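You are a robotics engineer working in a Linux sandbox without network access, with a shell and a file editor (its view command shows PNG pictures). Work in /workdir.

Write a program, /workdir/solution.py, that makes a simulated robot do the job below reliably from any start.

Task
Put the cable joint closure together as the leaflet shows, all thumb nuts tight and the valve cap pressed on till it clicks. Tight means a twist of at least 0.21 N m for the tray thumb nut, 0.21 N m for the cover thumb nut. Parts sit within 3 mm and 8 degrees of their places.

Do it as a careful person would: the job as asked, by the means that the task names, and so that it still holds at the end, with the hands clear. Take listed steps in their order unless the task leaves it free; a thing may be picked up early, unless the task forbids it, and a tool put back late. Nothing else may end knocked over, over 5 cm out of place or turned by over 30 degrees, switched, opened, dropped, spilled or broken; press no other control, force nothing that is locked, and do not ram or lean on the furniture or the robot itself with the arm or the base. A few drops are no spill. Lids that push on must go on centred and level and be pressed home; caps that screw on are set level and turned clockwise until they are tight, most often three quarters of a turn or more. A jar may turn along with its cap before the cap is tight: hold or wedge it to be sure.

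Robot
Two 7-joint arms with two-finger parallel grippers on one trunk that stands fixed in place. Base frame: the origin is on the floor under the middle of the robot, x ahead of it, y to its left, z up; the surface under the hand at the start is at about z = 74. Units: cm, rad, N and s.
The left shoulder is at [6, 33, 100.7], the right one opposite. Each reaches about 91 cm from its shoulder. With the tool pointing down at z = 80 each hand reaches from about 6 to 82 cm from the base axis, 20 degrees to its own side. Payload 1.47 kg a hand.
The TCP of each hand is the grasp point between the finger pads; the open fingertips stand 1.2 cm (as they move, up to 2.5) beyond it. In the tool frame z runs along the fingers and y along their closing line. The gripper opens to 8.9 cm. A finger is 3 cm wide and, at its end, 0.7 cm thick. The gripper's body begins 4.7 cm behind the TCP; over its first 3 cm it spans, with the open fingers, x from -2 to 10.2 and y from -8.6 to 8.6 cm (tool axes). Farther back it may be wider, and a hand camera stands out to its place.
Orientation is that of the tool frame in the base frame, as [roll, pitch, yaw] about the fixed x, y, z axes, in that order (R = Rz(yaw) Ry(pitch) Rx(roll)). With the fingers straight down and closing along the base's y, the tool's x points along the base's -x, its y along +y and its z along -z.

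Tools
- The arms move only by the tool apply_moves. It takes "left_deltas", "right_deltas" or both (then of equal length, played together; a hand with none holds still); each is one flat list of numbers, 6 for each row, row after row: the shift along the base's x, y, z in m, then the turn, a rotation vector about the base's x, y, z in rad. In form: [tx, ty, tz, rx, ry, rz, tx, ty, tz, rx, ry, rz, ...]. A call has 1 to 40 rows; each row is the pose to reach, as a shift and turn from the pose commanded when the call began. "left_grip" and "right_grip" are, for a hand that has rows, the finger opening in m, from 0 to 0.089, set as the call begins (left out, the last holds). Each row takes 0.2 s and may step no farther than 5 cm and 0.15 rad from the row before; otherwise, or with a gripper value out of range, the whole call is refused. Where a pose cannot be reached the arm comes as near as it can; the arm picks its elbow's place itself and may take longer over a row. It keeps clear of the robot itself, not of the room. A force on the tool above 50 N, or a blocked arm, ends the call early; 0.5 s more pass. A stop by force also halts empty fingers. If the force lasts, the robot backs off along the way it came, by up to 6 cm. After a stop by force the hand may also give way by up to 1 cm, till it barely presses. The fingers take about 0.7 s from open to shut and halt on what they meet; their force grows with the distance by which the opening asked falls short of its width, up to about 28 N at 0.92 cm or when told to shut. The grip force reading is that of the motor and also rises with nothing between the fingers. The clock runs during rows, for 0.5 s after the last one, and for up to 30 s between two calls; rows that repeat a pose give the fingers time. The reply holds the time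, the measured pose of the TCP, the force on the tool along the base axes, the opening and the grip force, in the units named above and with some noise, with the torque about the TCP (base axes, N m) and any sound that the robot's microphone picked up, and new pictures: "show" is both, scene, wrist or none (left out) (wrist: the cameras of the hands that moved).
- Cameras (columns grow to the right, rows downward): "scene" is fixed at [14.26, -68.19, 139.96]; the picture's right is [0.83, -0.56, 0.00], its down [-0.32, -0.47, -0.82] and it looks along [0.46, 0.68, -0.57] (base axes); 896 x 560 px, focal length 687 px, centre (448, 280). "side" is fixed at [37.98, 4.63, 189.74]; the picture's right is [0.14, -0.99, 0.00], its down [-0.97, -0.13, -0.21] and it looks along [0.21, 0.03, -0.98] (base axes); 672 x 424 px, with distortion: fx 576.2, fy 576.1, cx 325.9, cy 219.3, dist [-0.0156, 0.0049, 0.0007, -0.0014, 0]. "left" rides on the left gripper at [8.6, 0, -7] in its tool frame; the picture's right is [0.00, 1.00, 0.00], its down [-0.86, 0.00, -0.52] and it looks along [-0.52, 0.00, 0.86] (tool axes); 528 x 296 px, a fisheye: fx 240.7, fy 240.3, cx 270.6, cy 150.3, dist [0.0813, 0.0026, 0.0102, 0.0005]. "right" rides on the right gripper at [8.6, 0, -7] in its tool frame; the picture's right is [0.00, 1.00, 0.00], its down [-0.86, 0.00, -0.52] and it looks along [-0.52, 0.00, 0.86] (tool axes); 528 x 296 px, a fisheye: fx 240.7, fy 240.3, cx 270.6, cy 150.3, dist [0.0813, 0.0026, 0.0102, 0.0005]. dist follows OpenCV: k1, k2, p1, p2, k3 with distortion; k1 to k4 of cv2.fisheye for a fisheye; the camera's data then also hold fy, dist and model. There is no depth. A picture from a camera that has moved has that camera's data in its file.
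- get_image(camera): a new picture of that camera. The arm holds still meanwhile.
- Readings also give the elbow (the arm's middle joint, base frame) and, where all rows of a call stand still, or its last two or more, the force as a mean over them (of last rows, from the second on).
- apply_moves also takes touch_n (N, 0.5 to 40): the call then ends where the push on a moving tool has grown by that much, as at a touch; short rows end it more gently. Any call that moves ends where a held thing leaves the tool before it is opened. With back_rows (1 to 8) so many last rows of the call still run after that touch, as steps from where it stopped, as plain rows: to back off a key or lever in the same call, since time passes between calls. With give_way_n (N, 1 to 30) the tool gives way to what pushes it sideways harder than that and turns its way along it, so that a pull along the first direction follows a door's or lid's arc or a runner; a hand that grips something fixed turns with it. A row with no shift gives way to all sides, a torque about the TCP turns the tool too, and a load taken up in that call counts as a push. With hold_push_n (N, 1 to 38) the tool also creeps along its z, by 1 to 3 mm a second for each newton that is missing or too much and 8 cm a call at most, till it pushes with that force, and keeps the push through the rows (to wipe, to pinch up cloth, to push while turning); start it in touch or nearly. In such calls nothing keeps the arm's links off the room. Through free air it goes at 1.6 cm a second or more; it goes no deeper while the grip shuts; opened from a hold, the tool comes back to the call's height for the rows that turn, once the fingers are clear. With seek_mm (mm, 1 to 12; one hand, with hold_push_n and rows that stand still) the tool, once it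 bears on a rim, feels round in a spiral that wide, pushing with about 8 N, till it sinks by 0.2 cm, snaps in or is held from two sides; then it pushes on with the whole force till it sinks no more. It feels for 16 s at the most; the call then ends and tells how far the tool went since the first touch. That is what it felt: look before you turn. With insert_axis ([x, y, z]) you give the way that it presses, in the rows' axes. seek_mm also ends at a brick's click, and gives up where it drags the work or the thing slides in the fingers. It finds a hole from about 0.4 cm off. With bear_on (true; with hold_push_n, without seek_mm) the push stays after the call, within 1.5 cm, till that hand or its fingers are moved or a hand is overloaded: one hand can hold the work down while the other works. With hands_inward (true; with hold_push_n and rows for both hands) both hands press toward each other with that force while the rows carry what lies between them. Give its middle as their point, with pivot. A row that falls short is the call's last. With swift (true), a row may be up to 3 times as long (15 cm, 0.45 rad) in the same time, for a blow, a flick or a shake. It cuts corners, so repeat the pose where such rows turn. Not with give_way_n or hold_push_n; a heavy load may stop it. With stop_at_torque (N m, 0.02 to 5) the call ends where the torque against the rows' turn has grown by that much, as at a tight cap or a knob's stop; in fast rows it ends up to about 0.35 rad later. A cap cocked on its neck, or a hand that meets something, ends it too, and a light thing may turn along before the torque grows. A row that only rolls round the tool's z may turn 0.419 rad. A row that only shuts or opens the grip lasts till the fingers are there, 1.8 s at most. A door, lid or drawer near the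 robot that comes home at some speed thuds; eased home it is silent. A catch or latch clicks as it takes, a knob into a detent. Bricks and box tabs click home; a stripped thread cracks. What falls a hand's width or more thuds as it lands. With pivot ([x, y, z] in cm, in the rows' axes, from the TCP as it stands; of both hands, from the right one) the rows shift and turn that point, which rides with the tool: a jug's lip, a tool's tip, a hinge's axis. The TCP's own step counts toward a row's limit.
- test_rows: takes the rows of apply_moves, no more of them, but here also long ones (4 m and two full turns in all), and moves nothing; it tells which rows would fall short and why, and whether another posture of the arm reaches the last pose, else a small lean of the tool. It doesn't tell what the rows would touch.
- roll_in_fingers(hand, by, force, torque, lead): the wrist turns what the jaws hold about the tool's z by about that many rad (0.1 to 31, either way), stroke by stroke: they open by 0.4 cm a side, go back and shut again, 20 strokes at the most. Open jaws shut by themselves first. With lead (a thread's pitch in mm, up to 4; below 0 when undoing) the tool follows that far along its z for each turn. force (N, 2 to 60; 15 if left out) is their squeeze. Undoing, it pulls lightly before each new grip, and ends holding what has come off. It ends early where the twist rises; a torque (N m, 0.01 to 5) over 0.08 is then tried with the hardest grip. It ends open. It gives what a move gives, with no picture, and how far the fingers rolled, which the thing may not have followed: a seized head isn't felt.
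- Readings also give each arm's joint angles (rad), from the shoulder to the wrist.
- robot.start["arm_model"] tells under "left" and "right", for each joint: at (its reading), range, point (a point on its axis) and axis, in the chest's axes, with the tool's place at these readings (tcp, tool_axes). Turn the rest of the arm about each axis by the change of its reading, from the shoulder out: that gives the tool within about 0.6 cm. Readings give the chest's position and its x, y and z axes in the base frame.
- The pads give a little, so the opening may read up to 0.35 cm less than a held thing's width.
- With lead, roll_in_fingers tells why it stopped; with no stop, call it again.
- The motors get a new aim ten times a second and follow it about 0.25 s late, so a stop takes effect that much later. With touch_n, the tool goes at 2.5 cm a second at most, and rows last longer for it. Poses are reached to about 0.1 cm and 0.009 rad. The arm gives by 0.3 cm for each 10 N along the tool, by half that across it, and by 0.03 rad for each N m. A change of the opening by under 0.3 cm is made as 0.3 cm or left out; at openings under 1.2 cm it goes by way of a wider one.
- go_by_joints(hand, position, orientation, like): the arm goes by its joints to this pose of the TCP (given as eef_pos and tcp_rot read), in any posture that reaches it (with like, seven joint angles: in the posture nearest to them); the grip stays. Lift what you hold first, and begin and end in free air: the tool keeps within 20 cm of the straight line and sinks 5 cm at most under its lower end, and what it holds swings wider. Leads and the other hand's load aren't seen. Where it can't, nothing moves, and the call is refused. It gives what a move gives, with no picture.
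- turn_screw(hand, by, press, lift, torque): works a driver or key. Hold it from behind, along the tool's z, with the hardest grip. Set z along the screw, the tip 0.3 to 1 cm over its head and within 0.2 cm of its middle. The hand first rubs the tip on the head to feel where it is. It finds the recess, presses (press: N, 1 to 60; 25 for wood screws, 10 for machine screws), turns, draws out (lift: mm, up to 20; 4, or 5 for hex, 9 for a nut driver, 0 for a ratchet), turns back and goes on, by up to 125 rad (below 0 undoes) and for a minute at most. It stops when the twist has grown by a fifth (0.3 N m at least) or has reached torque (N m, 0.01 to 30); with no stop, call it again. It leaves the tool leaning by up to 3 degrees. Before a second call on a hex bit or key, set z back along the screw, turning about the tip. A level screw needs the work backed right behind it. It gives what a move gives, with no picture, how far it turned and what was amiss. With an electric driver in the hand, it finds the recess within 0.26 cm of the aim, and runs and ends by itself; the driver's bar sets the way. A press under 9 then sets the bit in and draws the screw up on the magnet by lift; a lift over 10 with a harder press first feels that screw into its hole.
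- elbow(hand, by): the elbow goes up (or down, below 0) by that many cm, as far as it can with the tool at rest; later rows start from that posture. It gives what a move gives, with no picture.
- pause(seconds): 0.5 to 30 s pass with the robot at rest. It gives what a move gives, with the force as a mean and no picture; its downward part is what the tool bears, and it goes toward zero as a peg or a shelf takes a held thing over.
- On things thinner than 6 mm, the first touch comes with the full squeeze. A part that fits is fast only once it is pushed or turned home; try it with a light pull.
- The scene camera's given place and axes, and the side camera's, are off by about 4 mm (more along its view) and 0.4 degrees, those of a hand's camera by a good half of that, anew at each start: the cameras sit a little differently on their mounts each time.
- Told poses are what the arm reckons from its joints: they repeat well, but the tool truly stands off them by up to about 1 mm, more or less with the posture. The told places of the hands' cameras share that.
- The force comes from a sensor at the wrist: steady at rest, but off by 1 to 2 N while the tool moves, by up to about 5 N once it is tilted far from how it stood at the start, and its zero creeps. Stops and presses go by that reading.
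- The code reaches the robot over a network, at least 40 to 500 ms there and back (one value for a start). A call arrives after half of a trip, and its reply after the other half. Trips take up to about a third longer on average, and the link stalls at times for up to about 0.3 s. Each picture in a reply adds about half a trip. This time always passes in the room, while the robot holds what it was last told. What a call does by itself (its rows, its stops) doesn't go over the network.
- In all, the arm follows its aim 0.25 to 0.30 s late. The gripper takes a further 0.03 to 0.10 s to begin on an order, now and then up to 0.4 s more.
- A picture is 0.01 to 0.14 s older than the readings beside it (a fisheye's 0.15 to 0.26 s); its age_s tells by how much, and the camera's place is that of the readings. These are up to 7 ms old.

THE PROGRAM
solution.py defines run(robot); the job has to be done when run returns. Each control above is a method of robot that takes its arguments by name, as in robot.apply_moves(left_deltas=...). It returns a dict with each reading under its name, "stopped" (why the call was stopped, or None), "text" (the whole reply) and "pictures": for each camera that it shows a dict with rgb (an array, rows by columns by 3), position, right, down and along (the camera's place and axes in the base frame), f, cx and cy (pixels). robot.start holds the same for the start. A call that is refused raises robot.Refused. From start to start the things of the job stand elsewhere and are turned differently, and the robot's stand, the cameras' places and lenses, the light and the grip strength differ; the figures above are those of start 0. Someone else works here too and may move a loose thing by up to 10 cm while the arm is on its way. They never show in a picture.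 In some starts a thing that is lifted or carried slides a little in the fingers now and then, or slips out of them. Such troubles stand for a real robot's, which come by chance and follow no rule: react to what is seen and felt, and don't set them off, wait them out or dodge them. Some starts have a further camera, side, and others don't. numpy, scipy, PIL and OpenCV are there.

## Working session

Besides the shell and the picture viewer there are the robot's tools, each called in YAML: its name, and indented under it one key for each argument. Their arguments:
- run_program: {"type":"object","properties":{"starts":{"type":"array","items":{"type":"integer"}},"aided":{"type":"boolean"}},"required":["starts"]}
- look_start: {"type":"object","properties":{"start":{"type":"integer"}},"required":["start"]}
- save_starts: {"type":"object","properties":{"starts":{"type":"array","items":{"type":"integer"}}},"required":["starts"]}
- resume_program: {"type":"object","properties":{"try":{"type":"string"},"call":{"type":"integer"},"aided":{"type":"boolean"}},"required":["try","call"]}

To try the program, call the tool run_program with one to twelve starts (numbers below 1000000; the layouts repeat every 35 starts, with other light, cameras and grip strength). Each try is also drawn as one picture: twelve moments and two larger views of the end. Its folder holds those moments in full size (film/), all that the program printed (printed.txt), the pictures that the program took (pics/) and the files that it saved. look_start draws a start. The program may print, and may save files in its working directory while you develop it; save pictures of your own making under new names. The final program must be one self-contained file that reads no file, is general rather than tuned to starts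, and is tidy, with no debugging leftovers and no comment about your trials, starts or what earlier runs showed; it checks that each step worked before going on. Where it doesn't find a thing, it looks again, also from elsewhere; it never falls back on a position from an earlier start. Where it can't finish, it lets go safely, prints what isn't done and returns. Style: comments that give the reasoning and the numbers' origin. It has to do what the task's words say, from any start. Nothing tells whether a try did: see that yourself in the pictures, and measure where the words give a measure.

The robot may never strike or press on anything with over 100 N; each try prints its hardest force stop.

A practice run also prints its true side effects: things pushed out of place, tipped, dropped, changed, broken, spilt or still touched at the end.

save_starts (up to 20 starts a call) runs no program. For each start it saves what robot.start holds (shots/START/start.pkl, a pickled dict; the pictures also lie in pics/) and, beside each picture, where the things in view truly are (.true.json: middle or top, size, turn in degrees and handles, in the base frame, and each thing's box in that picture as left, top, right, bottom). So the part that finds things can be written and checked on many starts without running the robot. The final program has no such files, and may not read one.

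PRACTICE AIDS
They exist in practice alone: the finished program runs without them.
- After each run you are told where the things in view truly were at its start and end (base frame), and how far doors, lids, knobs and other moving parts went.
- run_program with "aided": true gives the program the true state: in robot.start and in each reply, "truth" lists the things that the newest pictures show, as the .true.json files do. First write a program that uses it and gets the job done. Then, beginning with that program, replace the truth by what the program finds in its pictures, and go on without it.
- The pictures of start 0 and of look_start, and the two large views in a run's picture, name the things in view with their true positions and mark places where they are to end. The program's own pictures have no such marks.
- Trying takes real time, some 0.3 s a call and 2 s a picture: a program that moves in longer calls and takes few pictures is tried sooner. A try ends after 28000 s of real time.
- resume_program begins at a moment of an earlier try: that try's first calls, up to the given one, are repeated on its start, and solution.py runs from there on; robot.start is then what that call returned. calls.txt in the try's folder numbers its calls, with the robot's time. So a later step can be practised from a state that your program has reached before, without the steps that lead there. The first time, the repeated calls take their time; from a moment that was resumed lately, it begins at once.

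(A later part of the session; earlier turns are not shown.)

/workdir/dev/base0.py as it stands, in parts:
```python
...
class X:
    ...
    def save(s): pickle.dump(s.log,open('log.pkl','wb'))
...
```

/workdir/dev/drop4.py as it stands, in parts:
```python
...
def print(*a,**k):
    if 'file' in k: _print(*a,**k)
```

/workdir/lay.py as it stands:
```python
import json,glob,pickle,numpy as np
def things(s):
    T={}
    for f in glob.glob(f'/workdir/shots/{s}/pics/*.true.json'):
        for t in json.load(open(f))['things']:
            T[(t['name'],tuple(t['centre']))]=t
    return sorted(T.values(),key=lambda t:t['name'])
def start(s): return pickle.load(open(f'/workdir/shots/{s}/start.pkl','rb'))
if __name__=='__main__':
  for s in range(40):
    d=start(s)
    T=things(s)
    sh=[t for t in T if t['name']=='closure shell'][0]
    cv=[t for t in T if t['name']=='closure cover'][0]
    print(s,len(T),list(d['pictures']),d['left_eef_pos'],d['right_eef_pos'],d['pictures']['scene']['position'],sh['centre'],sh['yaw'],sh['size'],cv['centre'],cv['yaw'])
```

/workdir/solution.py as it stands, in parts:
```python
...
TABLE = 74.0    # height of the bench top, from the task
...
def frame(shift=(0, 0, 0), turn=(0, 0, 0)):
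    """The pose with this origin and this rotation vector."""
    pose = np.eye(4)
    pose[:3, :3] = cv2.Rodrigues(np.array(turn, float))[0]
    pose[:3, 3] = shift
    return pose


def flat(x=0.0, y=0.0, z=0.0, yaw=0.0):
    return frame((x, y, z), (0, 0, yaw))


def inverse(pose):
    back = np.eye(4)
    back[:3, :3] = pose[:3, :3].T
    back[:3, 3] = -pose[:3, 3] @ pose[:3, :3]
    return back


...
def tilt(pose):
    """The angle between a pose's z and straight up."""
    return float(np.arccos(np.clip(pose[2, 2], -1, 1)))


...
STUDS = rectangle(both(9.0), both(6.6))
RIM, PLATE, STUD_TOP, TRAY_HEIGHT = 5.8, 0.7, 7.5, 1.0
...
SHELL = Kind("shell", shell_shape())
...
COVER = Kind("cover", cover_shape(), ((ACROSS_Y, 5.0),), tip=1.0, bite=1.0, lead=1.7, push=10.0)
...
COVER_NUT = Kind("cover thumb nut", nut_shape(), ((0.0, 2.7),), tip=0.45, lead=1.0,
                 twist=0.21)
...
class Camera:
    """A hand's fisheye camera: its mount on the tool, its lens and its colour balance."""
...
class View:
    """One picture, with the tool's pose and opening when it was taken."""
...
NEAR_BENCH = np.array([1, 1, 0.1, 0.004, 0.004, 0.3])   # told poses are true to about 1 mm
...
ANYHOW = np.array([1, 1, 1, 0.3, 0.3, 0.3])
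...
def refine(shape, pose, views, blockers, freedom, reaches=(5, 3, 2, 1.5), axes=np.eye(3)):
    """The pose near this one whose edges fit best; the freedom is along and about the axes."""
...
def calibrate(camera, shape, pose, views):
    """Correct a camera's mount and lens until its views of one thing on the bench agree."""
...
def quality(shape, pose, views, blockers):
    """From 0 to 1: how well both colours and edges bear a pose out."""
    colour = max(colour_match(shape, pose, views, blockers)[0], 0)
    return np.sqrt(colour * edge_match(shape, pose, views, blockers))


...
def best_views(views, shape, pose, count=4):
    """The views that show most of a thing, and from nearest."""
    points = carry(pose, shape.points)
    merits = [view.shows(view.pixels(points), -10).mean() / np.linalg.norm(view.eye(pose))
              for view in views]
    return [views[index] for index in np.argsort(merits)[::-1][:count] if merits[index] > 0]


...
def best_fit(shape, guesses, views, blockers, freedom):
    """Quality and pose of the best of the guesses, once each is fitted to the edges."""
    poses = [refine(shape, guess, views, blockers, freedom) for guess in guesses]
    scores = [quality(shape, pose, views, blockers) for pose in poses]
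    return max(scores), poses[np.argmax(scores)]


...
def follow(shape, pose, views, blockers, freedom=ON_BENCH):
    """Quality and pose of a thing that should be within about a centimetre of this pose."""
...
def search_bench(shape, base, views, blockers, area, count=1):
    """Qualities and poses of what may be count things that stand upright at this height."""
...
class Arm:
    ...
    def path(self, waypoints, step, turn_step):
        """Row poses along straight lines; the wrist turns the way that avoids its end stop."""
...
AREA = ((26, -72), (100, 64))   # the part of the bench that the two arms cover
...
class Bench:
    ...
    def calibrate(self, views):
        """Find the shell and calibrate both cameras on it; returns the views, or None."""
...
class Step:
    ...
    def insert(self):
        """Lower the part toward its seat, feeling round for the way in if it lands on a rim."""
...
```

```bash
cd /workdir; sed -n '/^class Bench/,/^def surroundings/p' solution.py | head -330
```

```text
class Bench:
    """Keeps track of the things, and moves the hands between them."""

    def __init__(self, robot):
        self.robot, self.troubles = robot, (Setback, robot.Refused)
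        self.arms = [Arm(robot, "left"), Arm(robot, "right")]
        self.things = []
        self.at_first = [], []              # the first views, and the parts as they lay in them
        # Searches take turns between two sets of places, so that a second one sees something new.
        self.lookouts = itertools.cycle([rectangle(both(12), both(8)),
                                         [(-13, 0), (0, -13), (13, 0), (0, 13)]])
        self.clutter = np.zeros((0, 3))     # points of the bench where nothing may be stood

    def all(self, kind):
        return [thing for thing in self.things if thing.kind is kind]

    @property
    def shell(self):
        return self.all(SHELL)[0]

    def park(self, arm):
        rest = flat(44, 50 * arm.side, TABLE + 24) @ DOWN
        if gap(arm.aim, rest) > 2:
            self.travel(arm, rest, arm.move)

    def route(self, arm, goal):
        """Waypoints up, across and down; across bends toward the shoulder to miss the leaflet."""
        ends = [arm.within_reach(raised(tool, max(0, CRUISE - tool[2, 3])))
                for tool in (arm.aim, goal)]
        points, leaflets = hand_points(WIDE_OPEN)[::3], solids(self.all(LEAFLET))
        if arm.holding:
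            shape, in_hand = arm.load
            points = np.vstack([points, carry(in_hand, shape.points)])

        def bent(back):
            bends = [nudged(end, (-back, 0, 0)) for end in ends if back and end[0, 3] > 58]
            return [ends[0], *bends, ends[1], goal]

        def cost(waypoints):
            # Swift rows cut corners, so a berth of 3 cm is worth a detour.
            return sum(0.02 + (3 - clearance(carry(row, points), leaflets)) ** 4
                       for row in arm.path(waypoints, 2, 0.15))

        return min(map(bent, (0, 8, 16)), key=cost)

    def travel(self, arm, goal, go, **options):
        """Take a hand to a pose in free air, by the arm's move or look."""
        goal = arm.within_reach(goal)
        if not arm.holding:
            arm.straighten()
        try:
            return go(*self.route(arm, goal), step=6, swift=True, **options)
        except FellShort:
            arm.unfold()
            return go(*self.route(arm, goal), **options)

    def look_from(self, arm, tool, **options):
        """A view from this tool pose, once the other arm is out of the way."""
        for other in self.arms:
            if other is not arm:
                self.park(other)
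        return self.travel(arm, tool, arm.look, **options)

    def look_down(self, arm, x, y, height):
        """A view from this place; leaning the tool by 0.45 rad points the camera nearly down."""
        tool = DOWN @ frame(turn=(0, 0.45, 0))
        tool[:3, 3] = (x, y, TABLE + height) - carry(tool, arm.camera.mount[:3, 3])
        view = self.look_from(arm, tool, opening=None if arm.holding else WIDE_OPEN)
        if arm.holding:
            shape, in_hand = arm.load
            view.foreground.append((shape, arm.pose @ in_hand))
        return view

    def look_around(self, pose):
        """Four views of the surroundings of a pose, far enough apart to see behind the shell."""
        x, y = np.clip(pose[:2, 3], (46, -50), (72, 50))
        return [self.look_down(self.nearest_arm(pose), x + dx, y + dy, 29)
                for dx, dy in next(self.lookouts)]

    def look_closely(self, thing, pose):
        """Views of a thing from three sides, as near as it and the things around it allow."""
        arm, shape, blockers = self.nearest_arm(pose), thing.kind.shape, solids(self.things, thing)
        above = np.r_[carry(pose, shape.middle)[:2], carry(pose, shape.points)[:, 2].max() + 3.5]
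        hand, views = hand_points(WIDE_OPEN), []
        for yaw in (-2.1, 0, 2.1):
            tools = (arm.within_reach(raised(flat(*above, arm.bearing(pose) + yaw) @ DOWN, height))
                     for height in np.arange(shape.radius - 1, 30))
            for tool in tools:
                if clearance(carry(tool, hand), blockers) > 1.5:
                    views.append(self.look_from(arm, tool, opening=WIDE_OPEN))
                    break
        return views

    def sweep(self, second=False):
        """Views of the whole bench; a second sweep is lower and looks from between the first's."""
        places = [(50, 41), (78, 41), (78, 13), (50, 13)]
        if second:
            places = [(42, 52), (64, 52), (82, 30), (64, 27), (74, 3), (56, 3), (38, 3), (40, 27)]
        return [self.look_down(arm, x, y * arm.side, 27 if second else 36)
                for arm in self.arms for x, y in places]

    def circle_shell(self):
        """Views that differ only by a turn of the wrist: they show the tool's true axis."""
        views = []
        for arm in self.arms[::-1]:
            tool = flat(*self.shell.pose[:2, 3], CRUISE + 3, arm.bearing(self.shell.pose)) @ DOWN
            while arm.slack(tool) < 1:
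                tool = tool @ flat(x=-0.5)
            views += [self.look_from(arm, tool @ flat(yaw=yaw)) for yaw in (-2.1, 0, 2.1)]
        return views

    def calibrate(self, views):
        """Find the shell and calibrate both cameras on it; returns the views, or None."""
        self.things = []
        if not self.gather(views, [SHELL], SEEN):
            return None
        shell, close = self.shell, self.circle_shell()
        score, pose = follow(SHELL.shape, shell.pose, close[-1:], [])
        if score < SEEN:
            return None     # it was moved meanwhile
        for _ in range(2):
            for arm in self.arms:
                own = [view for view in views + close if view.camera is arm.camera]
                shell.pose = calibrate(arm.camera, SHELL.shape, shell.pose,
                                       best_views(own, SHELL.shape, shell.pose, 6))
            # Only the cartridge ring and the earth pins tell its ends apart.
            shell.pose = max(likenesses(SHELL, shell.pose),
                             key=lambda pose: edge_match(SHELL.shape, pose, close, []))
        shell.seat = np.eye(4)
        return views + close

    def gather(self, views, kinds, least):
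        """Add those things of these kinds that are still missing; returns whether all are there."""
        for kind in kinds:
            missing, blockers = WANTED[kind] - len(self.all(kind)), solids(self.things)
            if missing:
                found = search_bench(kind.shape, TABLE + kind.stand, views, blockers, AREA, missing)
                poses = distinct(kind.shape, found, blockers, least)
                self.things += [Thing(kind, pose) for pose in poses[:missing]]
        return all(len(self.all(kind)) == WANTED[kind] for kind in kinds)

    def survey(self):
        """Find every part, looking again from elsewhere if one does not show."""
        views = (self.calibrate([arm.view(self.robot.start) for arm in self.arms] + self.sweep())
                 or self.calibrate(self.sweep(second=True)) or self.calibrate(self.sweep()))
        if not views:
            raise Setback("the shell is nowhere to be seen")
        if not self.gather(views, WANTED, SURE):
            again = self.sweep(second=True)
            views += again
            if not self.gather(again, WANTED, SURE):
                self.gather(views, WANTED, SEEN)
        for dull, vivid in DULLER.items():
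            tones = {thing: vividness(vivid.shape, thing.pose, views, solids(self.things, thing))
                     for thing in self.all(vivid)}
            if len(tones) == WANTED[vivid] or min(tones.values(), default=1) < VIVID:
                min(tones, key=tones.get).kind = dull
        self.at_first = views, solids(self.things)
        # All that is neither mat nor a part is clutter, and so is the rack under the lid.
        points = grid(*(np.arange(low - 4, high, 1.5) for low, high in zip(*AREA)), [TABLE])
        is_mat = colour_share(points, "mat", views, []) > 0.15
        self.clutter = points[~is_mat & (self.room(points, *self.all(LID)) > 1.5)]
        # The next workplace has a leaflet too: at the back, from 11 cm beyond the mat's right edge.
        edge = np.percentile(points[is_mat, 1], 1)
        self.things.append(Thing(LEAFLET, flat(66, edge - 11 - LEAFLET.shape.high[1], TABLE)))

    def room(self, points, *but):
        """How far each point is from the nearest known thing."""
        return np.min([shape.box_distance(carry(inverse(pose), points))
                       for shape, pose in solids(self.things, *but)], axis=0)

    def free_spot(self, thing, seat, arm):
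        """A place on the bare mat with room for the hand, in easy reach of the arms concerned."""
        points = grid(np.arange(30, 72, 1.5), np.arange(-50, 50, 1.5), [TABLE + 0.5])
        room = np.minimum(self.room(points, thing), cKDTree(self.clutter).query(points)[0] + 1)
        room -= np.hypot(*thing.kind.shape.high[:2])
        cost = np.maximum(0, 6 - room) ** 2
        cost += 0.02 * np.linalg.norm(points - thing.pose[:3, 3], axis=1)
        for user in (arm, self.nearest_arm(seat)):
            away = np.linalg.norm(points[:, :2] - user.shoulder[:2], axis=1)
            cost += 0.1 * np.maximum(0, abs(away - 51) - 11) ** 2
        return points[cost.argmin(), :2]

    def on_mat(self, pose):
        """Whether a plate would be clear of the clutter and of the bench's edges here."""
        return np.linalg.norm((self.clutter - pose[:3, 3])[:, :2], axis=1).min() > 3

    def from_shell(self, pose):
        return SHELL.shape.box_distance(carry(inverse(self.shell.pose), pose[:3, 3]))

    def nearest_arm(self, pose):
        return min(self.arms, key=lambda arm: np.linalg.norm(arm.shoulder - pose[:3, 3]))

    def track(self, thing, views, freedom=ON_BENCH):
        """Bring a thing's pose up to date; returns whether it is still about where it was."""
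        blockers = solids(self.things, thing)
        score, pose = follow(thing.kind.shape, thing.pose, views, blockers, freedom)
        if score > SEEN:
            thing.pose = pose
        return score > SEEN

    def track_work(self, views):
        """Measure the shell, or the cover once that hides it; returns whether it had stayed put.

        After a real move, one view may show it at a wrong place along its length.  So it is then
        sought afresh, and also if no view is given.
        """
        work = [thing for thing in self.things if thing.seat is not None]
        base = next((thing for thing in work if thing.kind is COVER), self.shell)
        shape, last, loose = base.kind.shape, base.pose, solids(self.things, *work)
        score, pose = follow(shape, last, views, solids(self.things, base), NEAR_BENCH)
        stayed = score > SEEN and abs(carry(pose - last, shape.points)).max() < 0.8
        if not stayed:
            views = self.look_around(last)
            found = search_bench(shape, last[2, 3], views, loose, surroundings(last))
            poses = distinct(shape, found, [], SEEN)
            if not poses:
                raise Setback("the shell is nowhere to be seen")
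            pose = min(likenesses(base.kind, poses[0]), key=lambda pose: angle_between(pose, last))
        for thing in work:
            thing.pose = pose @ inverse(base.seat) @ thing.seat
        return stayed

    def find_again(self, thing):
        """Look for a thing that was moved or has fallen: at its last place, around it, all over."""
        last = landed(thing.kind.shape, thing.pose, solids(self.things, thing))
        if not (self.find_at(thing, last, [])
                or self.find_in(thing, self.look_around(last), surroundings(last))
                or self.find_in(thing, self.sweep(second=True), AREA)):
            raise Astray("it is nowhere to be seen")

    def find_in(self, thing, views, area):
        return any(self.find_at(thing, rough, views)
                   for rough in self.sightings(thing, views, area)[:4])

    def find_at(self, thing, rough, views):
        """Look closely at what may be a thing; returns whether it was."""
        kind, shape, blockers = thing.kind, thing.kind.shape, solids(self.things, thing)
        close = best_views(self.look_closely(thing, rough) + views, shape, rough)
        score, pose = fit_fallen(shape, carry(rough, shape.heart), close, blockers, [rough])
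        if not distinct(shape, [(score, pose)], alike(shape.colour, blockers), SURE):
            return False
        # In the shell it is too dark to tell tones apart, but there only the fallen part can lie.
        ruled_out = DULLER.values() if vividness(shape, pose, close, blockers) < VIVID else DULLER
        if kind in ruled_out and self.from_shell(pose) > 0:
            return False
        # The lid is a plain plate: whichever face is up is its top.
        thing.pose = rolled(shape, pose, 2 * (kind is LID and pose[2, 2] < 0))
        return True

    def sightings(self, thing, views, area):
        """Rough poses of what may be a thing, the likeliest first."""
        shape, blockers = thing.kind.shape, solids(self.things, thing)
        first_views, parts = self.at_first

        def is_new(spot):
            """Whether this is not something else of the same colour, that lay here all along."""
            points = spot + grid(*[np.linspace(-0.3, 0.3, 4) * shape.radius] * 2, [0])
            then, now = (colour_share(points, shape.colour, *seen).mean()
                         for seen in ((first_views, parts), (views, blockers)))
            return then < 0.6 * now or clearance(spot[None], alike(shape.colour, parts)) < 1.5

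        spots = likely_spots(shape, views, blockers, area, TABLE + np.arange(0.8, 12, 0.8))
        found = [fit_fallen(shape, spot, views, blockers)
                 for spot in itertools.islice(filter(is_new, spots), 6)]
        upright = search_bench(shape, TABLE + thing.kind.stand, views, blockers, area)
        # As a last resort it may have stood there all along, and have been overlooked.
        found += [fit for fit in upright if area is AREA or is_new(carry(fit[1], shape.heart))]
        poses = distinct(shape, found, alike(shape.colour, blockers), 0.35)
        # Neither a fall nor someone's hand is likely to have taken it much farther than 10 cm.
        return sorted(poses, key=lambda pose: gap(pose, thing.pose) > 13)


def surroundings(pose):
```

```bash
cd /workdir; sed -n 445,632p solution.py; sed -n 884,1028p solution.py; sed -n 1061,1092p solution.py; sed -n 1156,1230p solution.py; cat resurvey.py | head -50
```

```text
    return shape


@dataclass(eq=False)
class Kind:
    """A sort of part, and how it is held and fitted."""
    name: str
    shape: Shape
    grips: tuple = ()       # (tool yaw in the part's frame, width); the first is used for fitting
    tip: float = 0.0        # height of the fingertips above the part's underside
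    bite: float = 0.6       # from the fingertips up to the middle of the gripped faces
    lead: float = 0.0       # how far above its seat the part meets its slot, pins or posts
    push: float = 6.0       # force that takes it home
    twist: float = 0.0      # N m that the task asks of a nut
    stand: float = 0.0      # height of its underside above the bench as it is laid out


ACROSS_X, ACROSS_Y = np.pi / 2, 0.0
PUSH_FIT = 26.0     # the task gives 6 to 24 N for push fits

STUD = stud_shape()
SHELL = Kind("shell", shell_shape())
LEAFLET = Kind("leaflet", leaflet_shape())
COVER = Kind("cover", cover_shape(), ((ACROSS_Y, 5.0),), tip=1.0, bite=1.0, lead=1.7, push=10.0)
RED_SEAL = Kind("blanking seal", seal_shape("red"), ((ACROSS_X, 2.0), (ACROSS_Y, 3.15)),
                tip=1.5, bite=0.9, lead=3.4, push=PUSH_FIT)
GREY_SEAL = replace(RED_SEAL, name="cable seal", shape=cable_seal_shape())
CARTRIDGE = Kind("cartridge", cartridge_shape(), ((0.0, 2.0),), tip=2.9, bite=1.1,
                 lead=1.6, push=10.0)
LINK = Kind("earth link", link_shape(), ((ACROSS_X, 1.2), (ACROSS_Y, 2.4)), tip=2.6, bite=0.7,
            lead=2.6, push=12.0)
BLUE_TRAY = Kind("blue tray", tray_shape("blue"), ((ACROSS_Y, 5.4),), tip=0.18, bite=0.4, lead=5.4)
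ORANGE_TRAY = replace(BLUE_TRAY, name="orange tray", shape=tray_shape("orange"), lead=4.4)
GREEN_TRAY = replace(BLUE_TRAY, name="green tray", shape=tray_shape("green"), lead=3.4)
BROWN_TRAY = replace(ORANGE_TRAY, name="brown tray", lead=2.4)
LID = replace(BLUE_TRAY, name="tray lid", shape=lid_shape(), tip=-0.12, bite=0.3,
              lead=1.4, stand=1.0)
COVER_NUT = Kind("cover thumb nut", nut_shape(), ((0.0, 2.7),), tip=0.45, lead=1.0,
                 twist=0.21)
TRAY_NUT = replace(COVER_NUT, name="tray thumb nut")
CAP = Kind("valve cap", cap_shape(), ((0.0, 1.6),), tip=0.35, lead=1.3,
           push=PUSH_FIT)

# Pairs that share a model and a colour range: the first of each is the duller one.
DULLER = {TRAY_NUT: COVER_NUT, BROWN_TRAY: ORANGE_TRAY}
VIVID = 0.665   # saturation: brown and brass have 0.4 to 0.62, orange and yellow over 0.7

# The leaflet's steps, each with the part's seat in the shell's frame.
STEPS = [
    (RED_SEAL, flat(-13, 2.35, 2.4)), (GREY_SEAL, flat(-13, -2.35, 2.4)),
    (GREY_SEAL, flat(13, 2.35, 2.4)), (RED_SEAL, flat(13, -2.35, 2.4)),
    (CARTRIDGE, flat(-9.8, 0, 0.7)), (LINK, flat(9.8, 0, 0.7)),
    *[(kind, flat(z=1.2 + level * TRAY_HEIGHT))
      for level, kind in enumerate((BLUE_TRAY, ORANGE_TRAY, GREEN_TRAY, BROWN_TRAY, LID))],
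    (TRAY_NUT, flat(z=1.6 + 4 * TRAY_HEIGHT)),
    (COVER, flat(z=RIM)),
    # Crosswise, so that the cover comes down evenly.
    *[(COVER_NUT, flat(*STUDS[corner], RIM + PLATE)) for corner in (0, 2, 1, 3)],
    (CAP, flat(z=RIM + 3.15)),
]


@dataclass(eq=False)
class Thing:
    """One part, where it was last seen; a fitted part also has its seat."""
    kind: Kind
    pose: np.ndarray
    seat: np.ndarray = None


def solids(things, *but):
    return [(thing.kind.shape, thing.pose) for thing in things if thing not in but]


def finger_length(opening):
    """TCP to fingertips.  They swing on 5.5 cm links: 1.2 cm when open, 2.5 cm at most."""
    return np.sqrt(5.5 ** 2 - (opening / 2 - 0.9) ** 2) - 3.0


def gripper_shape(opening):
    """The hand in the tool's frame: the task's figures, and the fingers' steps from pictures."""
    shape, tip, inner = Shape(), finger_length(opening), opening / 2
    for side in (-1, 1):
        for thick, start, end in ((0.7, 0, 0.8), (1.35, 0.8, 4.5), (2.3, 4.5, 5.1),
                                  (3.3, 5.1, 7.5)):
            shape.block(both(1.5), (side * inner, side * (inner + thick)), (tip - start, tip - end))
    shape.block(both(2.0), both(max(6.0, inner + 4.2)), (-4.7, -7.7))
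    shape.block(both(4.0), both(6.5), (-7.7, -30))
    return shape


# ------------------------------------------------------------------------------------------------
# Pictures
# ------------------------------------------------------------------------------------------------

class Camera:
    """A hand's fisheye camera: its mount on the tool, its lens and its colour balance."""

    def __init__(self, picture, tool):
        axes = np.array([picture["right"], picture["down"], picture["along"]], float).T
        self.mount = inverse(tool) @ frame(picture["position"],
                                           Rotation.from_matrix(axes).as_rotvec())
        self.focal = np.array([picture["f"], picture["fy"]], float)
        self.centre = np.array([picture["cx"], picture["cy"]], float)
        self.stretch = [*picture["dist"][::-1], 1]
        # Under any colour cast the mat is the bluest thing in view, but for a few small parts.
        colours = np.float32(picture["rgb"]).reshape(-1, 3)
        bluest = np.argsort(-colours[:, 2] / (colours[:, 0] + 10))[:len(colours) // 4]
        self.first_mat = self.mat = np.median(colours[bluest], axis=0)

    def pixels(self, points):
        """Where points, given in the camera's frame, lie in the picture."""
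        off_axis = np.hypot(points[..., 0], points[..., 1]) + 1e-9
        angle = np.arctan2(off_axis, points[..., 2])
        scale = angle * np.polyval(self.stretch, np.minimum(angle, 1.4) ** 2) / off_axis
        return points[..., :2] * scale[..., None] * self.focal + self.centre

    def balanced(self, rgb):
        """Hue, saturation and value, scaled so that the mat always comes out the same blue."""
        def scaled(mat):
            return cv2.cvtColor(np.float32(rgb / mat * (0.72, 0.88, 1.0)), cv2.COLOR_RGB2HSV)

        # The exposure changes from picture to picture, so the mat is measured wherever it shows.
        is_mat = cv2.inRange(scaled(self.first_mat), (179, 0.12, 0.55), (235, 0.5, 9)) > 0
        if is_mat.mean() > 0.1:
            self.mat = np.median(rgb[is_mat], axis=0)
        hsv = scaled(self.mat)
        hsv[..., 0] = (hsv[..., 0] + 30) % 360 - 30
        return hsv


class View:
    """One picture, with the tool's pose and opening when it was taken."""

    def __init__(self, rgb, camera, tool, opening):
        self.rgb = np.asarray(rgb, np.float32)
        self.camera, self.tool = camera, tool
        self.foreground = [(gripper_shape(opening), tool)]
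        self.hsv = camera.balanced(cv2.GaussianBlur(self.rgb, (0, 0), 0.6))
        self.masks = np.array([
            np.any([cv2.inRange(self.hsv, *np.array(ranges, float).T) for ranges in shades], axis=0)
            for shades in COLOURS.values()])
        # In the shade of the shell, a seal's upper face is merely a half lighter than all around.
        value = self.hsv[..., 2]
        around = cv2.medianBlur(np.uint8(np.minimum(value, 1) * 255), 101) / 255
        in_the_open = cv2.blur(np.float32(value > 0.5), (101, 101)) > 0.22
        self.masks[UPPER_GREY] &= (value > 1.2 * around) | in_the_open

    @property
    def pose(self):
        return self.tool @ self.camera.mount

    def eye(self, pose):
        """The camera's place in a thing's frame."""
        return carry(inverse(pose), self.pose[:3, 3])

    def pixels(self, points):
        return self.camera.pixels(carry(inverse(self.pose), points))

    def shows(self, pixels, margin=3):
        size = np.array(self.rgb.shape[1::-1])
        return np.all((pixels >= margin) & (pixels <= size - 1 - margin), axis=-1)

    def unhidden(self, points, blockers):
        """Which points lie behind neither the hand nor any of the (shape, pose) pairs."""
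        grown = 0.12    # the models' own uncertainty
        rays = points - self.pose[:3, 3]
        lengths = np.linalg.norm(rays, axis=1)
        free = np.ones(len(points), bool)
        for shape, pose in [*self.foreground, *blockers]:
            middle = carry(pose, shape.middle) - self.pose[:3, 3]
            misses = np.linalg.norm(np.cross(rays, middle), axis=1) / lengths
            near = free & (misses < shape.radius + 0.3)
            if near.any():
                entry = shape.entry(self.eye(pose), carry(inverse(pose), points[near]), grown)
                # What a thing merely rests on or against does not hide it.
                free[near] = (1 - entry) * lengths[near] < 3 * grown
        return free

    def coloured(self, points, colours):
        """Which points are in the picture, and which of those have their colour (an index)."""
        pixels = np.rint(self.pixels(points)).astype(int)
        shown = self.shows(pixels)
        return shown, shown & self.masks[colours, pixels[..., 1] * shown, pixels[..., 0] * shown]


def sample(image, pixels):
    """Interpolated values of an image at a two-dimensional array of pixels."""
def best_fit(shape, guesses, views, blockers, freedom):
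    """Quality and pose of the best of the guesses, once each is fitted to the edges."""
    poses = [refine(shape, guess, views, blockers, freedom) for guess in guesses]
    scores = [quality(shape, pose, views, blockers) for pose in poses]
    return max(scores), poses[np.argmax(scores)]


def by_colour(shape, guesses, shifts, views, blockers, count):
    """The count guesses whose colours match best, each moved by the shift that suits it."""
    scores = np.array([colour_match(shape, guess, views, blockers, shifts) for guess in guesses])
    # The mean of the shifts that are about as good as the best is finer than their grid.
    return [nudged(guesses[index], shifts[scores[index] >= scores[index].max() - 0.02].mean(0))
            for index in np.argsort(-scores.max(1))[:count]]


def in_step(shape, fit, views, blockers):
    """The (quality, pose) fit, unless one is clearly better a hole (5.5 cm) along a plate.

    Holes and pockets repeat, so a pose that is out of step by one loses only about 0.25.
    """
    if not shape.is_plate:
        return fit
    other = best_fit(shape, [fit[1] @ flat(x) for x in both(5.5)], views, blockers, ON_BENCH)
    return other if other[0] > fit[0] + 0.15 else fit


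def follow(shape, pose, views, blockers, freedom=ON_BENCH):
    """Quality and pose of a thing that should be within about a centimetre of this pose."""
    views = best_views(views, shape, pose)
    arcs = (0,) if shape.is_round else (0, -0.6, 0.6)
    turned = [nudged(pose, turn=(0, 0, arc / shape.radius)) for arc in arcs]
    shifted = by_colour(shape, turned, level_shifts(0.8 + 0.05 * shape.radius), views, blockers, 1)
    stayed, moved = (best_fit(shape, guesses, views, blockers, freedom)
                     for guesses in ([pose], shifted))
    # A long thing whose ends do not show fits about as well anywhere along its length.
    fit = moved if moved[0] > stayed[0] + 0.003 * shape.radius else stayed
    return in_step(shape, fit, views, blockers)


def distinct(shape, found, blockers, least):
    """The poses among (quality, pose) pairs that are good enough and in nothing else's place."""
    poses = []
    for score, pose in sorted(found, key=first, reverse=True):
        core = carry(pose, shape.middle + (shape.points - shape.middle) * 0.6)
        if score > least and clearance(core, blockers + [(shape, other) for other in poses]) > 0:
            poses.append(pose)
    return poses


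def search_bench(shape, base, views, blockers, area, count=1):
    """Qualities and poses of what may be count things that stand upright at this height."""
    yaws = [0.0] if shape.is_round else np.arange(-8, 8) / 8 * shape.swing
    # From above, a thing's colour is that of its top; the large ones are judged by their middle.
    mark = shape.middle if shape.radius > 10 else np.array([0, 0, shape.high[2] - 0.2])
    spots = likely_spots(shape, views, blockers, area, [base + mark[2]])
    for spot in itertools.islice(spots, 2 * count + 3):
        guesses = [flat(*spot[:2], base, yaw) @ flat(*-mark[:2]) for yaw in yaws]
        near = best_views(views, shape, flat(*spot[:2], base))
        # A small thing's edges tell its yaw better than its colour does.
        fits = [best_fit(shape, guesses[::2], near, blockers, ON_BENCH)] if shape.radius < 5 else []
        # Colours place a large thing only roughly, so more of its guesses go on to the edges.
        for half, keep in ((0.6, 6), (0.1, 1 + int(shape.radius / 6))):
            shifts = level_shifts(half * shape.radius, 7)
            guesses = by_colour(shape, guesses, shifts, near, blockers, keep)
        yield max(fits + [follow(shape, guess, views, blockers) for guess in guesses], key=first)


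def fit_fallen(shape, spot, views, blockers, hints=()):
    """Credibility and pose of a thing that lies any way up, with its colour at this spot."""
    can_tumble = shape.radius < 10      # the cover is wider than it is ever carried high
    # Every way up in steps of 30 degrees.  Spinning a round part about its axis changes nothing.
    ways = [flat(yaw=yaw) @ frame(turn=(0, lean * np.pi / 6, 0)) @ flat(yaw=spin)
            for lean in range(7 if can_tumble else 2)
            for yaw in np.arange(12) * np.pi / (6 if lean % 6 else 12)
            for spin in ([0] if shape.is_round or lean % 6 == 0 else [0, np.pi / 2])
            if not (shape.is_round and lean % 6 == 0 and yaw)]
    guesses = [frame(spot) @ way @ frame(-shape.heart) for way in ways]
    views, reach = best_views(views, shape, guesses[0]), 0.4 + 0.3 * shape.radius
    shifts = grid(*[np.linspace(-reach, reach, 7)] * 3)

    def fitted(guess):
        if shape.radius > 5:    # a few degrees move its ends by many pixels
            guess = refine(shape, guess, views, blockers, ANYHOW, (16, 12, 8))
        pose = settled(shape, refine(shape, guess, views, blockers, ANYHOW), blockers)
        pose = refine(shape, pose, views, blockers, ON_BENCH, (5, 3, 1.5))
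        return credibility(shape, pose, views, blockers), pose

    def with_marks(fit):
        marks = edge_match(shape.marks, fit[1], views, blockers, par=0.25) if shape.marks else 0
        return fit[0] + 0.25 * marks + 0.02 * (fit[1][2, 2] > 0.9)     # upright is the likeliest

    # The best few ways are varied in steps of 12 degrees, and the best of those fitted to edges.
    finer = [guess @ frame(shape.middle, turn) @ frame(-shape.middle)
             for guess in by_colour(shape, guesses, shifts, views, blockers, 10)
             for turn in 0.2 * np.r_[np.zeros((1, 3)), np.eye(3), -np.eye(3)]]
    starts = [by_colour(shape, finer[index:index + 7], shifts / 2.5, views, blockers, 1)[0]
              for index in range(0, len(finer), 7)]
    if shape.radius < 5:
        # Colours tell little of how a small thing is turned, so each way of lying flat is tried.
        level = [guess for guess in guesses if max(*abs(guess[2, :2]), guess[2, 2]) > 0.99]
        starts += [refine(shape, guess, views, blockers, LEVEL, (12, 9, 6))
                   for guess in by_colour(shape, level, shifts, views, blockers, len(level))]
    _, pose = in_step(shape, max(map(fitted, [*hints, *starts]), key=first), views, blockers)
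    # Most parts look much alike from either end, so the best fit is tried turned over as well.
    ways = [rolled(shape, pose, quarters) for quarters in range(4 if can_tumble else 1)]
    return max(map(fitted, ways), key=with_marks)


def rolled(shape, pose, quarters):
    """The pose after so many quarter turns about the thing's own x."""
    return pose @ frame(shape.middle, (quarters * np.pi / 2, 0, 0)) @ frame(-shape.middle)


def underside(shape, pose):
    return carry(pose, shape.points)[:, 2].min()


def landed(shape, pose, blockers):
    """Where a thing first meets something if it falls straight down from this pose."""
    while min(footing(shape, pose, blockers)) > 0.2:
        pose = raised(pose, -0.2)
    return pose


def settled(shape, pose, blockers):
    """A pose that nearly lies flat on the bench is made to do so exactly."""
    if shape.is_round:
        pose = pose @ flat(yaw=np.arctan2(pose[2, 1], pose[2, 0]))     # so that its y is level
    middle, up = frame(shape.middle), pose[:3, :3] @ np.round(pose[2, :3])
    level = nudged(pose @ middle, turn=np.cross(up, (0, 0, 1))) @ inverse(middle)
    above = underside(shape, level) - TABLE
    lies_flat = np.arccos(min(1, abs(pose[2, :3]).max())) < min(0.25, 0.4 / shape.radius)
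    # With nothing else near to bear it, even 7 mm of air under it are an error in depth.
    error = 0.2 if footing(shape, pose, blockers)[1] < 0.3 else 0.7
    return raised(level, -above) if lies_flat and abs(above) < error else pose


# ------------------------------------------------------------------------------------------------
# Arms
# ------------------------------------------------------------------------------------------------

DOWN = frame(turn=(np.pi, 0, 0))    # fingers down, camera on the +x side
WRIST_RANGE = 2.7                   # the last joint stops at 3.05 rad either way
MAX_LEAN = 1.1                      # leaning farther brings the hand's body down on the bench
WIDE_OPEN, SHUT = 8.9, 0.1          # empty fingers read 0, and 0.25 or more on the lid's edge
class Arm:
    """One arm: its latest readings, what it can reach, and straight moves between poses."""

    def __init__(self, robot, hand):
        self.robot, self.hand = robot, hand
        chest = frame(robot.start["chest position"])
        chest[:3, :3] = np.array(robot.start["chest axes"]).T
        self.shoulder = carry(chest, robot.start["arm_model"][hand]["point"][0])
        self.side = np.sign(self.shoulder[1])
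        self.read(robot.start)
        self.aim = self.pose    # the commanded pose, from which all rows count
        self.camera = Camera(robot.start["pictures"][hand], self.pose)
        self.load = None    # the held part's shape, and its pose in the tool's frame

    @property
    def holding(self):
        return self.load is not None

    def read(self, reply):
        value = {key[len(self.hand) + 1:]: reply[key] for key in reply if key.startswith(self.hand)}
        turn = Rotation.from_euler("xyz", value["tcp_rot"])
        self.pose = frame(value["eef_pos"], turn.as_rotvec())
        self.opening = value["width"]
        self.force = np.array(value["contact_force"])
        self.torque = np.array(value["wrist_torque"])
        self.joints = np.array(value["joint angles"])
        # How far the wrist is wound anticlockwise from having the camera away from the shoulder.
        self.wound = self.joints[6] * self.side
        return reply

    def view(self, reply):
        return View(reply["pictures"][self.hand]["rgb"], self.camera, self.pose, self.opening)
    def play(self, rows, opening=None, anchored=False, **options):
        """Send row poses, 40 to a call, and keep track of the commanded pose.

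        No reply tells that pose, so after a stop or a push it is taken from the measured one,
        and put right by later moves unless the hand is then anchored to something fixed.
        """
        if opening is not None:
            options[self.hand + "_grip"] = float(np.clip(opening, 0, WIDE_OPEN)) / 100
        for start in range(0, len(rows), 40):
            some = rows[start:start + 40]
            deltas = [np.r_[(row[:3, 3] - self.aim[:3, 3]) / 100, turn_between(self.aim, row)]
                      for row in some]
            options[self.hand + "_deltas"] = np.concatenate(deltas).tolist()
            reply = self.read(self.robot.apply_moves(**options))
            stop = reply["stopped"] or ""
            if stop or "hold_push_n" in options:
                self.aim = self.pose
                if "left the tool" in stop:
                    raise Slipped
                if "passed its limit" in stop or "was blocked" in stop:
                    raise Bumped("the %s hand bumped into something" % self.hand)
                break
            miss, twist = self.pose[:3, 3] - some[-1][:3, 3], turn_between(some[-1], self.pose)
            error = max(np.linalg.norm(miss), 10 * np.linalg.norm(twist))
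            # A miss of under 1.5 mm is mostly the arm's own play; a larger one is in the count.
            trust = 0 if anchored else 0.3 if error < 0.15 else 1
            self.aim = nudged(some[-1], trust * miss, trust * twist)
            if error > 2.5:     # a hard push leaves up to 1.6 cm in the count
                raise FellShort("the %s arm fell short" % self.hand)
        return reply

    def move(self, *waypoints, step=4.5, **options):
        """Go through the waypoints in rows just inside the limits of 5 cm and 0.15 rad."""
        return self.play(self.path(waypoints, step, 0.3 if "swift" in options else 0.14), **options)

    def feel(self, goal, force=4.0, step=0.45):
        """Move gently toward a pose; returns how far short of it the tool met something."""
        stopped = self.move(goal, step=step, touch_n=force)["stopped"]
        return np.linalg.norm(self.pose[:3, 3] - goal[:3, 3]) if stopped else 0.0

    def push(self, force, **options):
        """Press straight down for 1.6 s."""
        return self.play([self.aim] * 8, hold_push_n=force, insert_axis=[0, 0, -1], **options)

    def shove(self, start, shift, force=4.0):
        """Come down behind a thing and push it along; returns whether that went as planned."""
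        if self.feel(start) > 0.4:
            return False
        short = self.feel(nudged(start, shift), force)
        self.move(nudged(self.aim, -0.7 * unit(shift)))
        return short < 1.5

    def drag(self, start, shift):
        """Come down on a thing and draw it along, pressing lightly; returns whether it was met."""
        on_top = 0 < self.feel(raised(start, -1.0)) < 1.7
        if on_top:
            self.move(*[self.aim] * 5, nudged(self.aim, shift), step=0.25, hold_push_n=5)
        return on_top

    def grip(self, opening):
        return self.move(self.aim, opening=opening)

    def look(self, *waypoints, **options):
        """Move, then take a picture.  Two still rows cover the picture's age and the arm's lag."""
        reply = self.move(*waypoints, waypoints[-1], waypoints[-1], show="wrist", **options)
        if reply["stopped"]:
            raise Setback("the %s hand met something" % self.hand)
        return self.view(reply)

    def screw(self, angle, shift=(0, 0, 0), step=0.41, **options):
        """Turn clockwise about the tool's axis; the first, still row lets the fingers finish."""
        shares = np.linspace(0, 1, int(np.ceil(abs(angle) / step)) + 1)
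        rows = [nudged(self.aim @ flat(yaw=t * angle), t * np.array(shift)) for t in shares]
        return self.play(rows, **options)

# replays the recorded survey pictures through the current survey code
exec(open('/workdir/dev/lib.py').read())
import lay
from collections import Counter
need=Counter(k.name for k,_ in STEPS)+Counter(['shell','leaflet'])
class R:
    start=lay.start(0)
    class Refused(Exception): pass
CAND=[]
def note(*a):
    if a[0]=='search': CAND.append([a[1]])
    if a[0]=='   cand' and a[4]>0 and all(gap(a[3],p)>2 for _,p in CAND[-1][1:]): CAND[-1].append((a[2],a[3]))
for d in sorted(glob.glob('/workdir/runs/01[234]_start*'))[int(sys.argv[1])::2]:
    t0=time.time(); CAND.clear(); cams={}; V=mkviews(loadlog(os.path.basename(d)),cams); S=thingsof(pickle.load(open(d+'/survey.pkl','rb')))
    b=Bench(R)
    for a in b.arms: a.camera=cams[a.hand]; a.view=lambda r,a=a:[v for v in V if v.camera is a.camera][0]
    b.sweep=lambda second=False: (V[16:32] or V[2:10]) if second else V[2:10]; b.circle_shell=lambda: V[10:16]
    try: b.survey()
    except Exception as e: print(d[-3:],'EXC',repr(e)); continue
    miss=need-Counter(t.kind.name for t in b.things)
    off=[(t.kind.name,round(e,2)) for t in b.things if t.kind is not LEAFLET and (e:=min([gap(t.pose,x.pose) for x in S if x.kind is t.kind]+[99]))>0.25]
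    sc=' '.join(c[0][:4]+':'+','.join('%d'%(100*s) for s,_ in c[1:n+2]) for c in CAND for n in [{'cable seal':2}.get(c[0],1)] if c[0] in('cable seal','tray lid','valve cap'))
    print('%02d'%(int(d[-3:])%35),dict(miss) or '',off or '',sc.split()[2],[c[0] for c in CAND[13:]] or '',flush=True)
```

```bash
cd /workdir; cat > /tmp/nut1003.py <<'E'
import sys,json,glob,os
sys.path.insert(0,'/workdir')
from solution import *
from PIL import Image
d='runs/044_start1003/pics/'
def pic(n):
    j=json.load(open(d+'%03d_left.json'%n)); j['rgb']=np.array(Image.open(d+'%03d_left.png'%n).convert('RGB')); return j
def cpose(j):
    ax=np.array([j['right'],j['down'],j['along']]).T
    return frame(j['position'],Rotation.from_matrix(ax).as_rotvec())
M=frame((8.6,0,-7),Rotation.from_matrix(np.array([[0,1,0],[-0.856,0,-0.517],[-0.517,0,0.856]]).T).as_rotvec())
j0=pic(0); cam=Camera(j0,cpose(j0)@inverse(M))
def view(n,op): j=pic(n); return View(j['rgb'],cam,cpose(j)@inverse(M),op)
first=[view(n,8.9) for n in (0,4,5,7,8,26,28,29)]
sh=max(search_bench(SHELL.shape,TABLE,first,[],AREA),key=lambda f:f[0]); print(sh[0],sh[1][:3,3])
p=sh[1]
for _ in range(2): p=calibrate(cam,SHELL.shape,p,best_views(first,SHELL.shape,p,6))
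print('shell',p[:3,3],np.degrees(np.arctan2(p[1,0],p[0,0])), STUDS, RIM, PLATE)
cov=p@flat(z=RIM)
seats=[flat(*s,PLATE) for s in STUDS]
seat=min(seats,key=lambda s:np.linalg.norm((cov@s)[:2,3]-(36,11)))
for tri in [(424,425,426),(439,440,441),(455,456,457),(471,472,473),(487,488,489),(503,504,505),(519,520,521),(534,535,536),(550,551,552),(565,567,568)]:
    V=[view(n,8.9) for n in tri]
    nuts=[(COVER_NUT.shape,cov@s) for s in seats]
    s,cov=follow(COVER.shape,cov,V,nuts,NEAR_BENCH)
    q=refine(COVER_NUT.shape,cov@seat,V,[],ANYHOW)
    print(tri,'cover %.2f'%s,cov[:3,3].round(2),'yaw %.1f'%np.degrees(np.arctan2(cov[1,0],cov[0,0])),'nut',q[:3,3].round(2),'off',(q-cov@seat)[:3,3].round(2),'tilt %.1f'%np.degrees(tilt(q)),'q %.2f'%quality(COVER_NUT.shape,q,V,[]))
cov=p@flat(z=RIM)
for n in (320,352,358,386,392,422,438,454,470,486,502,518,533,549,564,586,597):
    V=[view(n,3.7)]
    nuts=[(COVER_NUT.shape,cov@s) for s in seats]
    s,cov=follow(COVER.shape,cov,V,nuts,NEAR_BENCH)
    sc,q=best_fit(COVER_NUT.shape,[cov@seat],V,[],np.array([0.05,0.05,0.5,0.01,0.01,0.02]))
    print(n,'cover %.2f'%s,cov[:3,3].round(2),'yaw %.1f'%np.degrees(np.arctan2(cov[1,0],cov[0,0])),'tilt %.2f'%np.degrees(tilt(cov)),'nut',q[:3,3].round(2),'off',(q-cov@seat)[:3,3].round(2),'q %.2f'%sc,'tool',V[0].tool[:3,3].round(2))
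E
python3 /tmp/nut1003.py; grep -n "^NEAR_BENCH\|^ON_BENCH\|^SEEN\|^SURE\|^ANYHOW" solution.py
```

```text
0.6955151047878084 [45.65839816  4.42584436 74.        ]
shell [45.50552797  4.31130888 74.        ] -2.0447039915162954 [(-9.0, -6.6), (9.0, -6.6), (9.0, 6.6), (-9.0, 6.6)] 5.8 0.7
(424, 425, 426) cover 0.80 [45.51  4.39 79.83] yaw -3.7 nut [36.79 11.66 80.39] off [-0.16  0.1  -0.07] tilt 1.7 q 0.85
(439, 440, 441) cover 0.79 [45.49  4.4  79.8 ] yaw -3.6 nut [36.8  11.68 80.37] off [-0.12  0.13 -0.04] tilt 1.5 q 0.81
(455, 456, 457) cover 0.79 [45.47  4.41 79.8 ] yaw -3.6 nut [36.77 11.67 80.36] off [-0.12  0.11 -0.05] tilt 1.1 q 0.83
(471, 472, 473) cover 0.79 [45.46  4.44 79.79] yaw -3.5 nut [36.75 11.71 80.35] off [-0.13  0.12 -0.05] tilt 1.3 q 0.82
(487, 488, 489) cover 0.79 [45.43  4.48 79.81] yaw -3.7 nut [36.71 11.74 80.37] off [-0.17  0.08 -0.05] tilt 2.7 q 0.84
(503, 504, 505) cover 0.79 [45.41  4.49 79.82] yaw -3.8 nut [36.69 11.76 80.37] off [-0.17  0.1  -0.06] tilt 2.5 q 0.83
(519, 520, 521) cover 0.79 [45.39  4.51 79.83] yaw -3.8 nut [36.69 11.76 80.37] off [-0.15  0.07 -0.05] tilt 2.7 q 0.84
(534, 535, 536) cover 0.79 [45.37  4.58 79.82] yaw -4.0 nut [36.7  11.89 80.34] off [-0.14  0.1  -0.07] tilt 1.3 q 0.83
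(550, 551, 552) cover 0.77 [45.35  4.6  79.82] yaw -4.2 nut [36.66 11.9  80.38] off [-0.2   0.05 -0.04] tilt 2.9 q 0.83
(565, 567, 568) cover 0.80 [45.32  4.62 79.81] yaw -4.2 nut [36.72 12.   80.36] off [-0.11  0.13 -0.06] tilt 2.1 q 0.84
320 cover 0.69 [45.69  4.62 79.99] yaw -3.3 tilt 0.16 nut [37.08 11.73 80.71] off [-0.    0.    0.03] q 0.00 tool [54.85 10.36 89.05]
352 cover 0.80 [45.62  4.35 79.85] yaw -3.3 tilt 0.16 nut [37.01 11.43 80.95] off [-0.01 -0.02  0.43] q 0.00 tool [54.75 10.79 90.74]
358 cover 0.75 [45.57  4.33 79.83] yaw -3.3 tilt 0.19 nut [36.96 11.43 80.84] off [-0.  -0.   0.3] q 0.00 tool [54.22 -2.74 89.07]
386 cover 0.76 [45.54  4.31 79.79] yaw -3.5 tilt 0.12 nut [36.96 11.45 80.48] off [0. 0. 0.] q 0.00 tool [54.13 -2.5  90.6 ]
392 cover 0.64 [45.56  4.13 79.74] yaw -4.3 tilt 0.18 nut [37.08 11.39 80.68] off [-0.   -0.    0.21] q 0.00 tool [36.89 11.42 89.06]
422 cover 0.74 [45.67  4.45 79.89] yaw -4.2 tilt 0.27 nut [37.12 11.77 80.94] off [-0.06  0.08  0.31] q 0.82 tool [36.78 11.7  90.46]
438 cover 0.71 [45.49  4.6  80.  ] yaw -3.8 tilt 0.21 nut [36.85 11.68 80.32] off [-0.09 -0.1  -0.41] q 0.71 tool [37.13 11.66 90.68]
454 cover 0.71 [45.46  4.66 80.12] yaw -3.6 tilt 0.15 nut [36.79 11.71 80.42] off [-0.1  -0.1  -0.42] q 0.71 tool [37.21 11.72 90.76]
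470 cover 0.74 [45.47  4.69 80.16] yaw -3.5 tilt 0.24 nut [36.8  11.73 80.43] off [-0.1  -0.11 -0.48] q 0.75 tool [37.21 11.57 90.75]
486 cover 0.73 [45.42  4.78 80.19] yaw -3.7 tilt 0.26 nut [36.74 11.83 80.55] off [-0.13 -0.12 -0.39] q 0.76 tool [37.18 11.63 90.75]
502 cover 0.71 [45.41  4.8  80.21] yaw -3.7 tilt 0.23 nut [36.74 11.86 80.54] off [-0.12 -0.11 -0.4 ] q 0.72 tool [37.13 11.99 90.8 ]
518 cover 0.75 [45.39  4.79 80.23] yaw -3.8 tilt 0.26 nut [36.71 11.86 80.56] off [-0.14 -0.11 -0.41] q 0.77 tool [37.02 11.72 90.77]
533 cover 0.74 [45.36  4.91 80.25] yaw -4.0 tilt 0.24 nut [36.67 11.99 80.63] off [-0.17 -0.13 -0.36] q 0.77 tool [37.06 12.02 90.77]
549 cover 0.76 [45.35  4.89 80.2 ] yaw -4.2 tilt 0.28 nut [36.72 12.   80.51] off [-0.13 -0.12 -0.44] q 0.75 tool [36.92 11.63 90.8 ]
564 cover 0.75 [45.35  4.93 80.21] yaw -4.2 tilt 0.26 nut [36.74 12.06 80.58] off [-0.13 -0.12 -0.37] q 0.73 tool [37.01 12.03 90.79]
586 cover 0.67 [45.37  5.   80.05] yaw -4.4 tilt 0.31 nut [36.7  12.2  80.81] off [-0.2  -0.07  0.  ] q 0.74 tool [36.9  11.76 90.81]
597 cover 0.76 [45.38  4.64 79.81] yaw -4.3 tilt 0.17 nut [36.88 11.89 80.6 ] off [-0.02 -0.01  0.06] q 0.64 tool [45.31  4.65 91.27]
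680:ON_BENCH = np.array([1, 1, 0, 0, 0, 0.3])
681:NEAR_BENCH = np.array([1, 1, 0.1, 0.004, 0.004, 0.3])   # told poses are true to about 1 mm
683:ANYHOW = np.array([1, 1, 1, 0.3, 0.3, 0.3])
685:SEEN = 0.45     # enough where the thing is expected
686:SURE = 0.56     # needed where it may be anywhere and any way up
```

```bash
cd /workdir; python3 - <<'E'
from PIL import Image, ImageDraw
import glob,os
ds=sorted(glob.glob('runs/044_start*'))
m=Image.new('RGB',(640*3,400*4)); w=Image.new('RGB',(528*3,296*4))
for i,d in enumerate(ds):
    im=Image.open(d+'/film.png').convert('RGB').crop((0,600,640,1000)); ImageDraw.Draw(im).text((4,4),d[-4:],fill=(255,0,0))
    m.paste(im,((i%3)*640,(i//3)*400))
    f=sorted(glob.glob(d+'/pics/*.png'),key=lambda f:int(os.path.basename(f).split('_')[0]))[-1]
    im=Image.open(f).convert('RGB'); ImageDraw.Draw(im).text((4,4),d[-4:]+' '+os.path.basename(f),fill=(255,0,0))
    w.paste(im,((i%3)*528,(i//3)*296))
m.save('/tmp/ends.png'); w.save('/tmp/wends.png')
E
```

```text
(no output)
```

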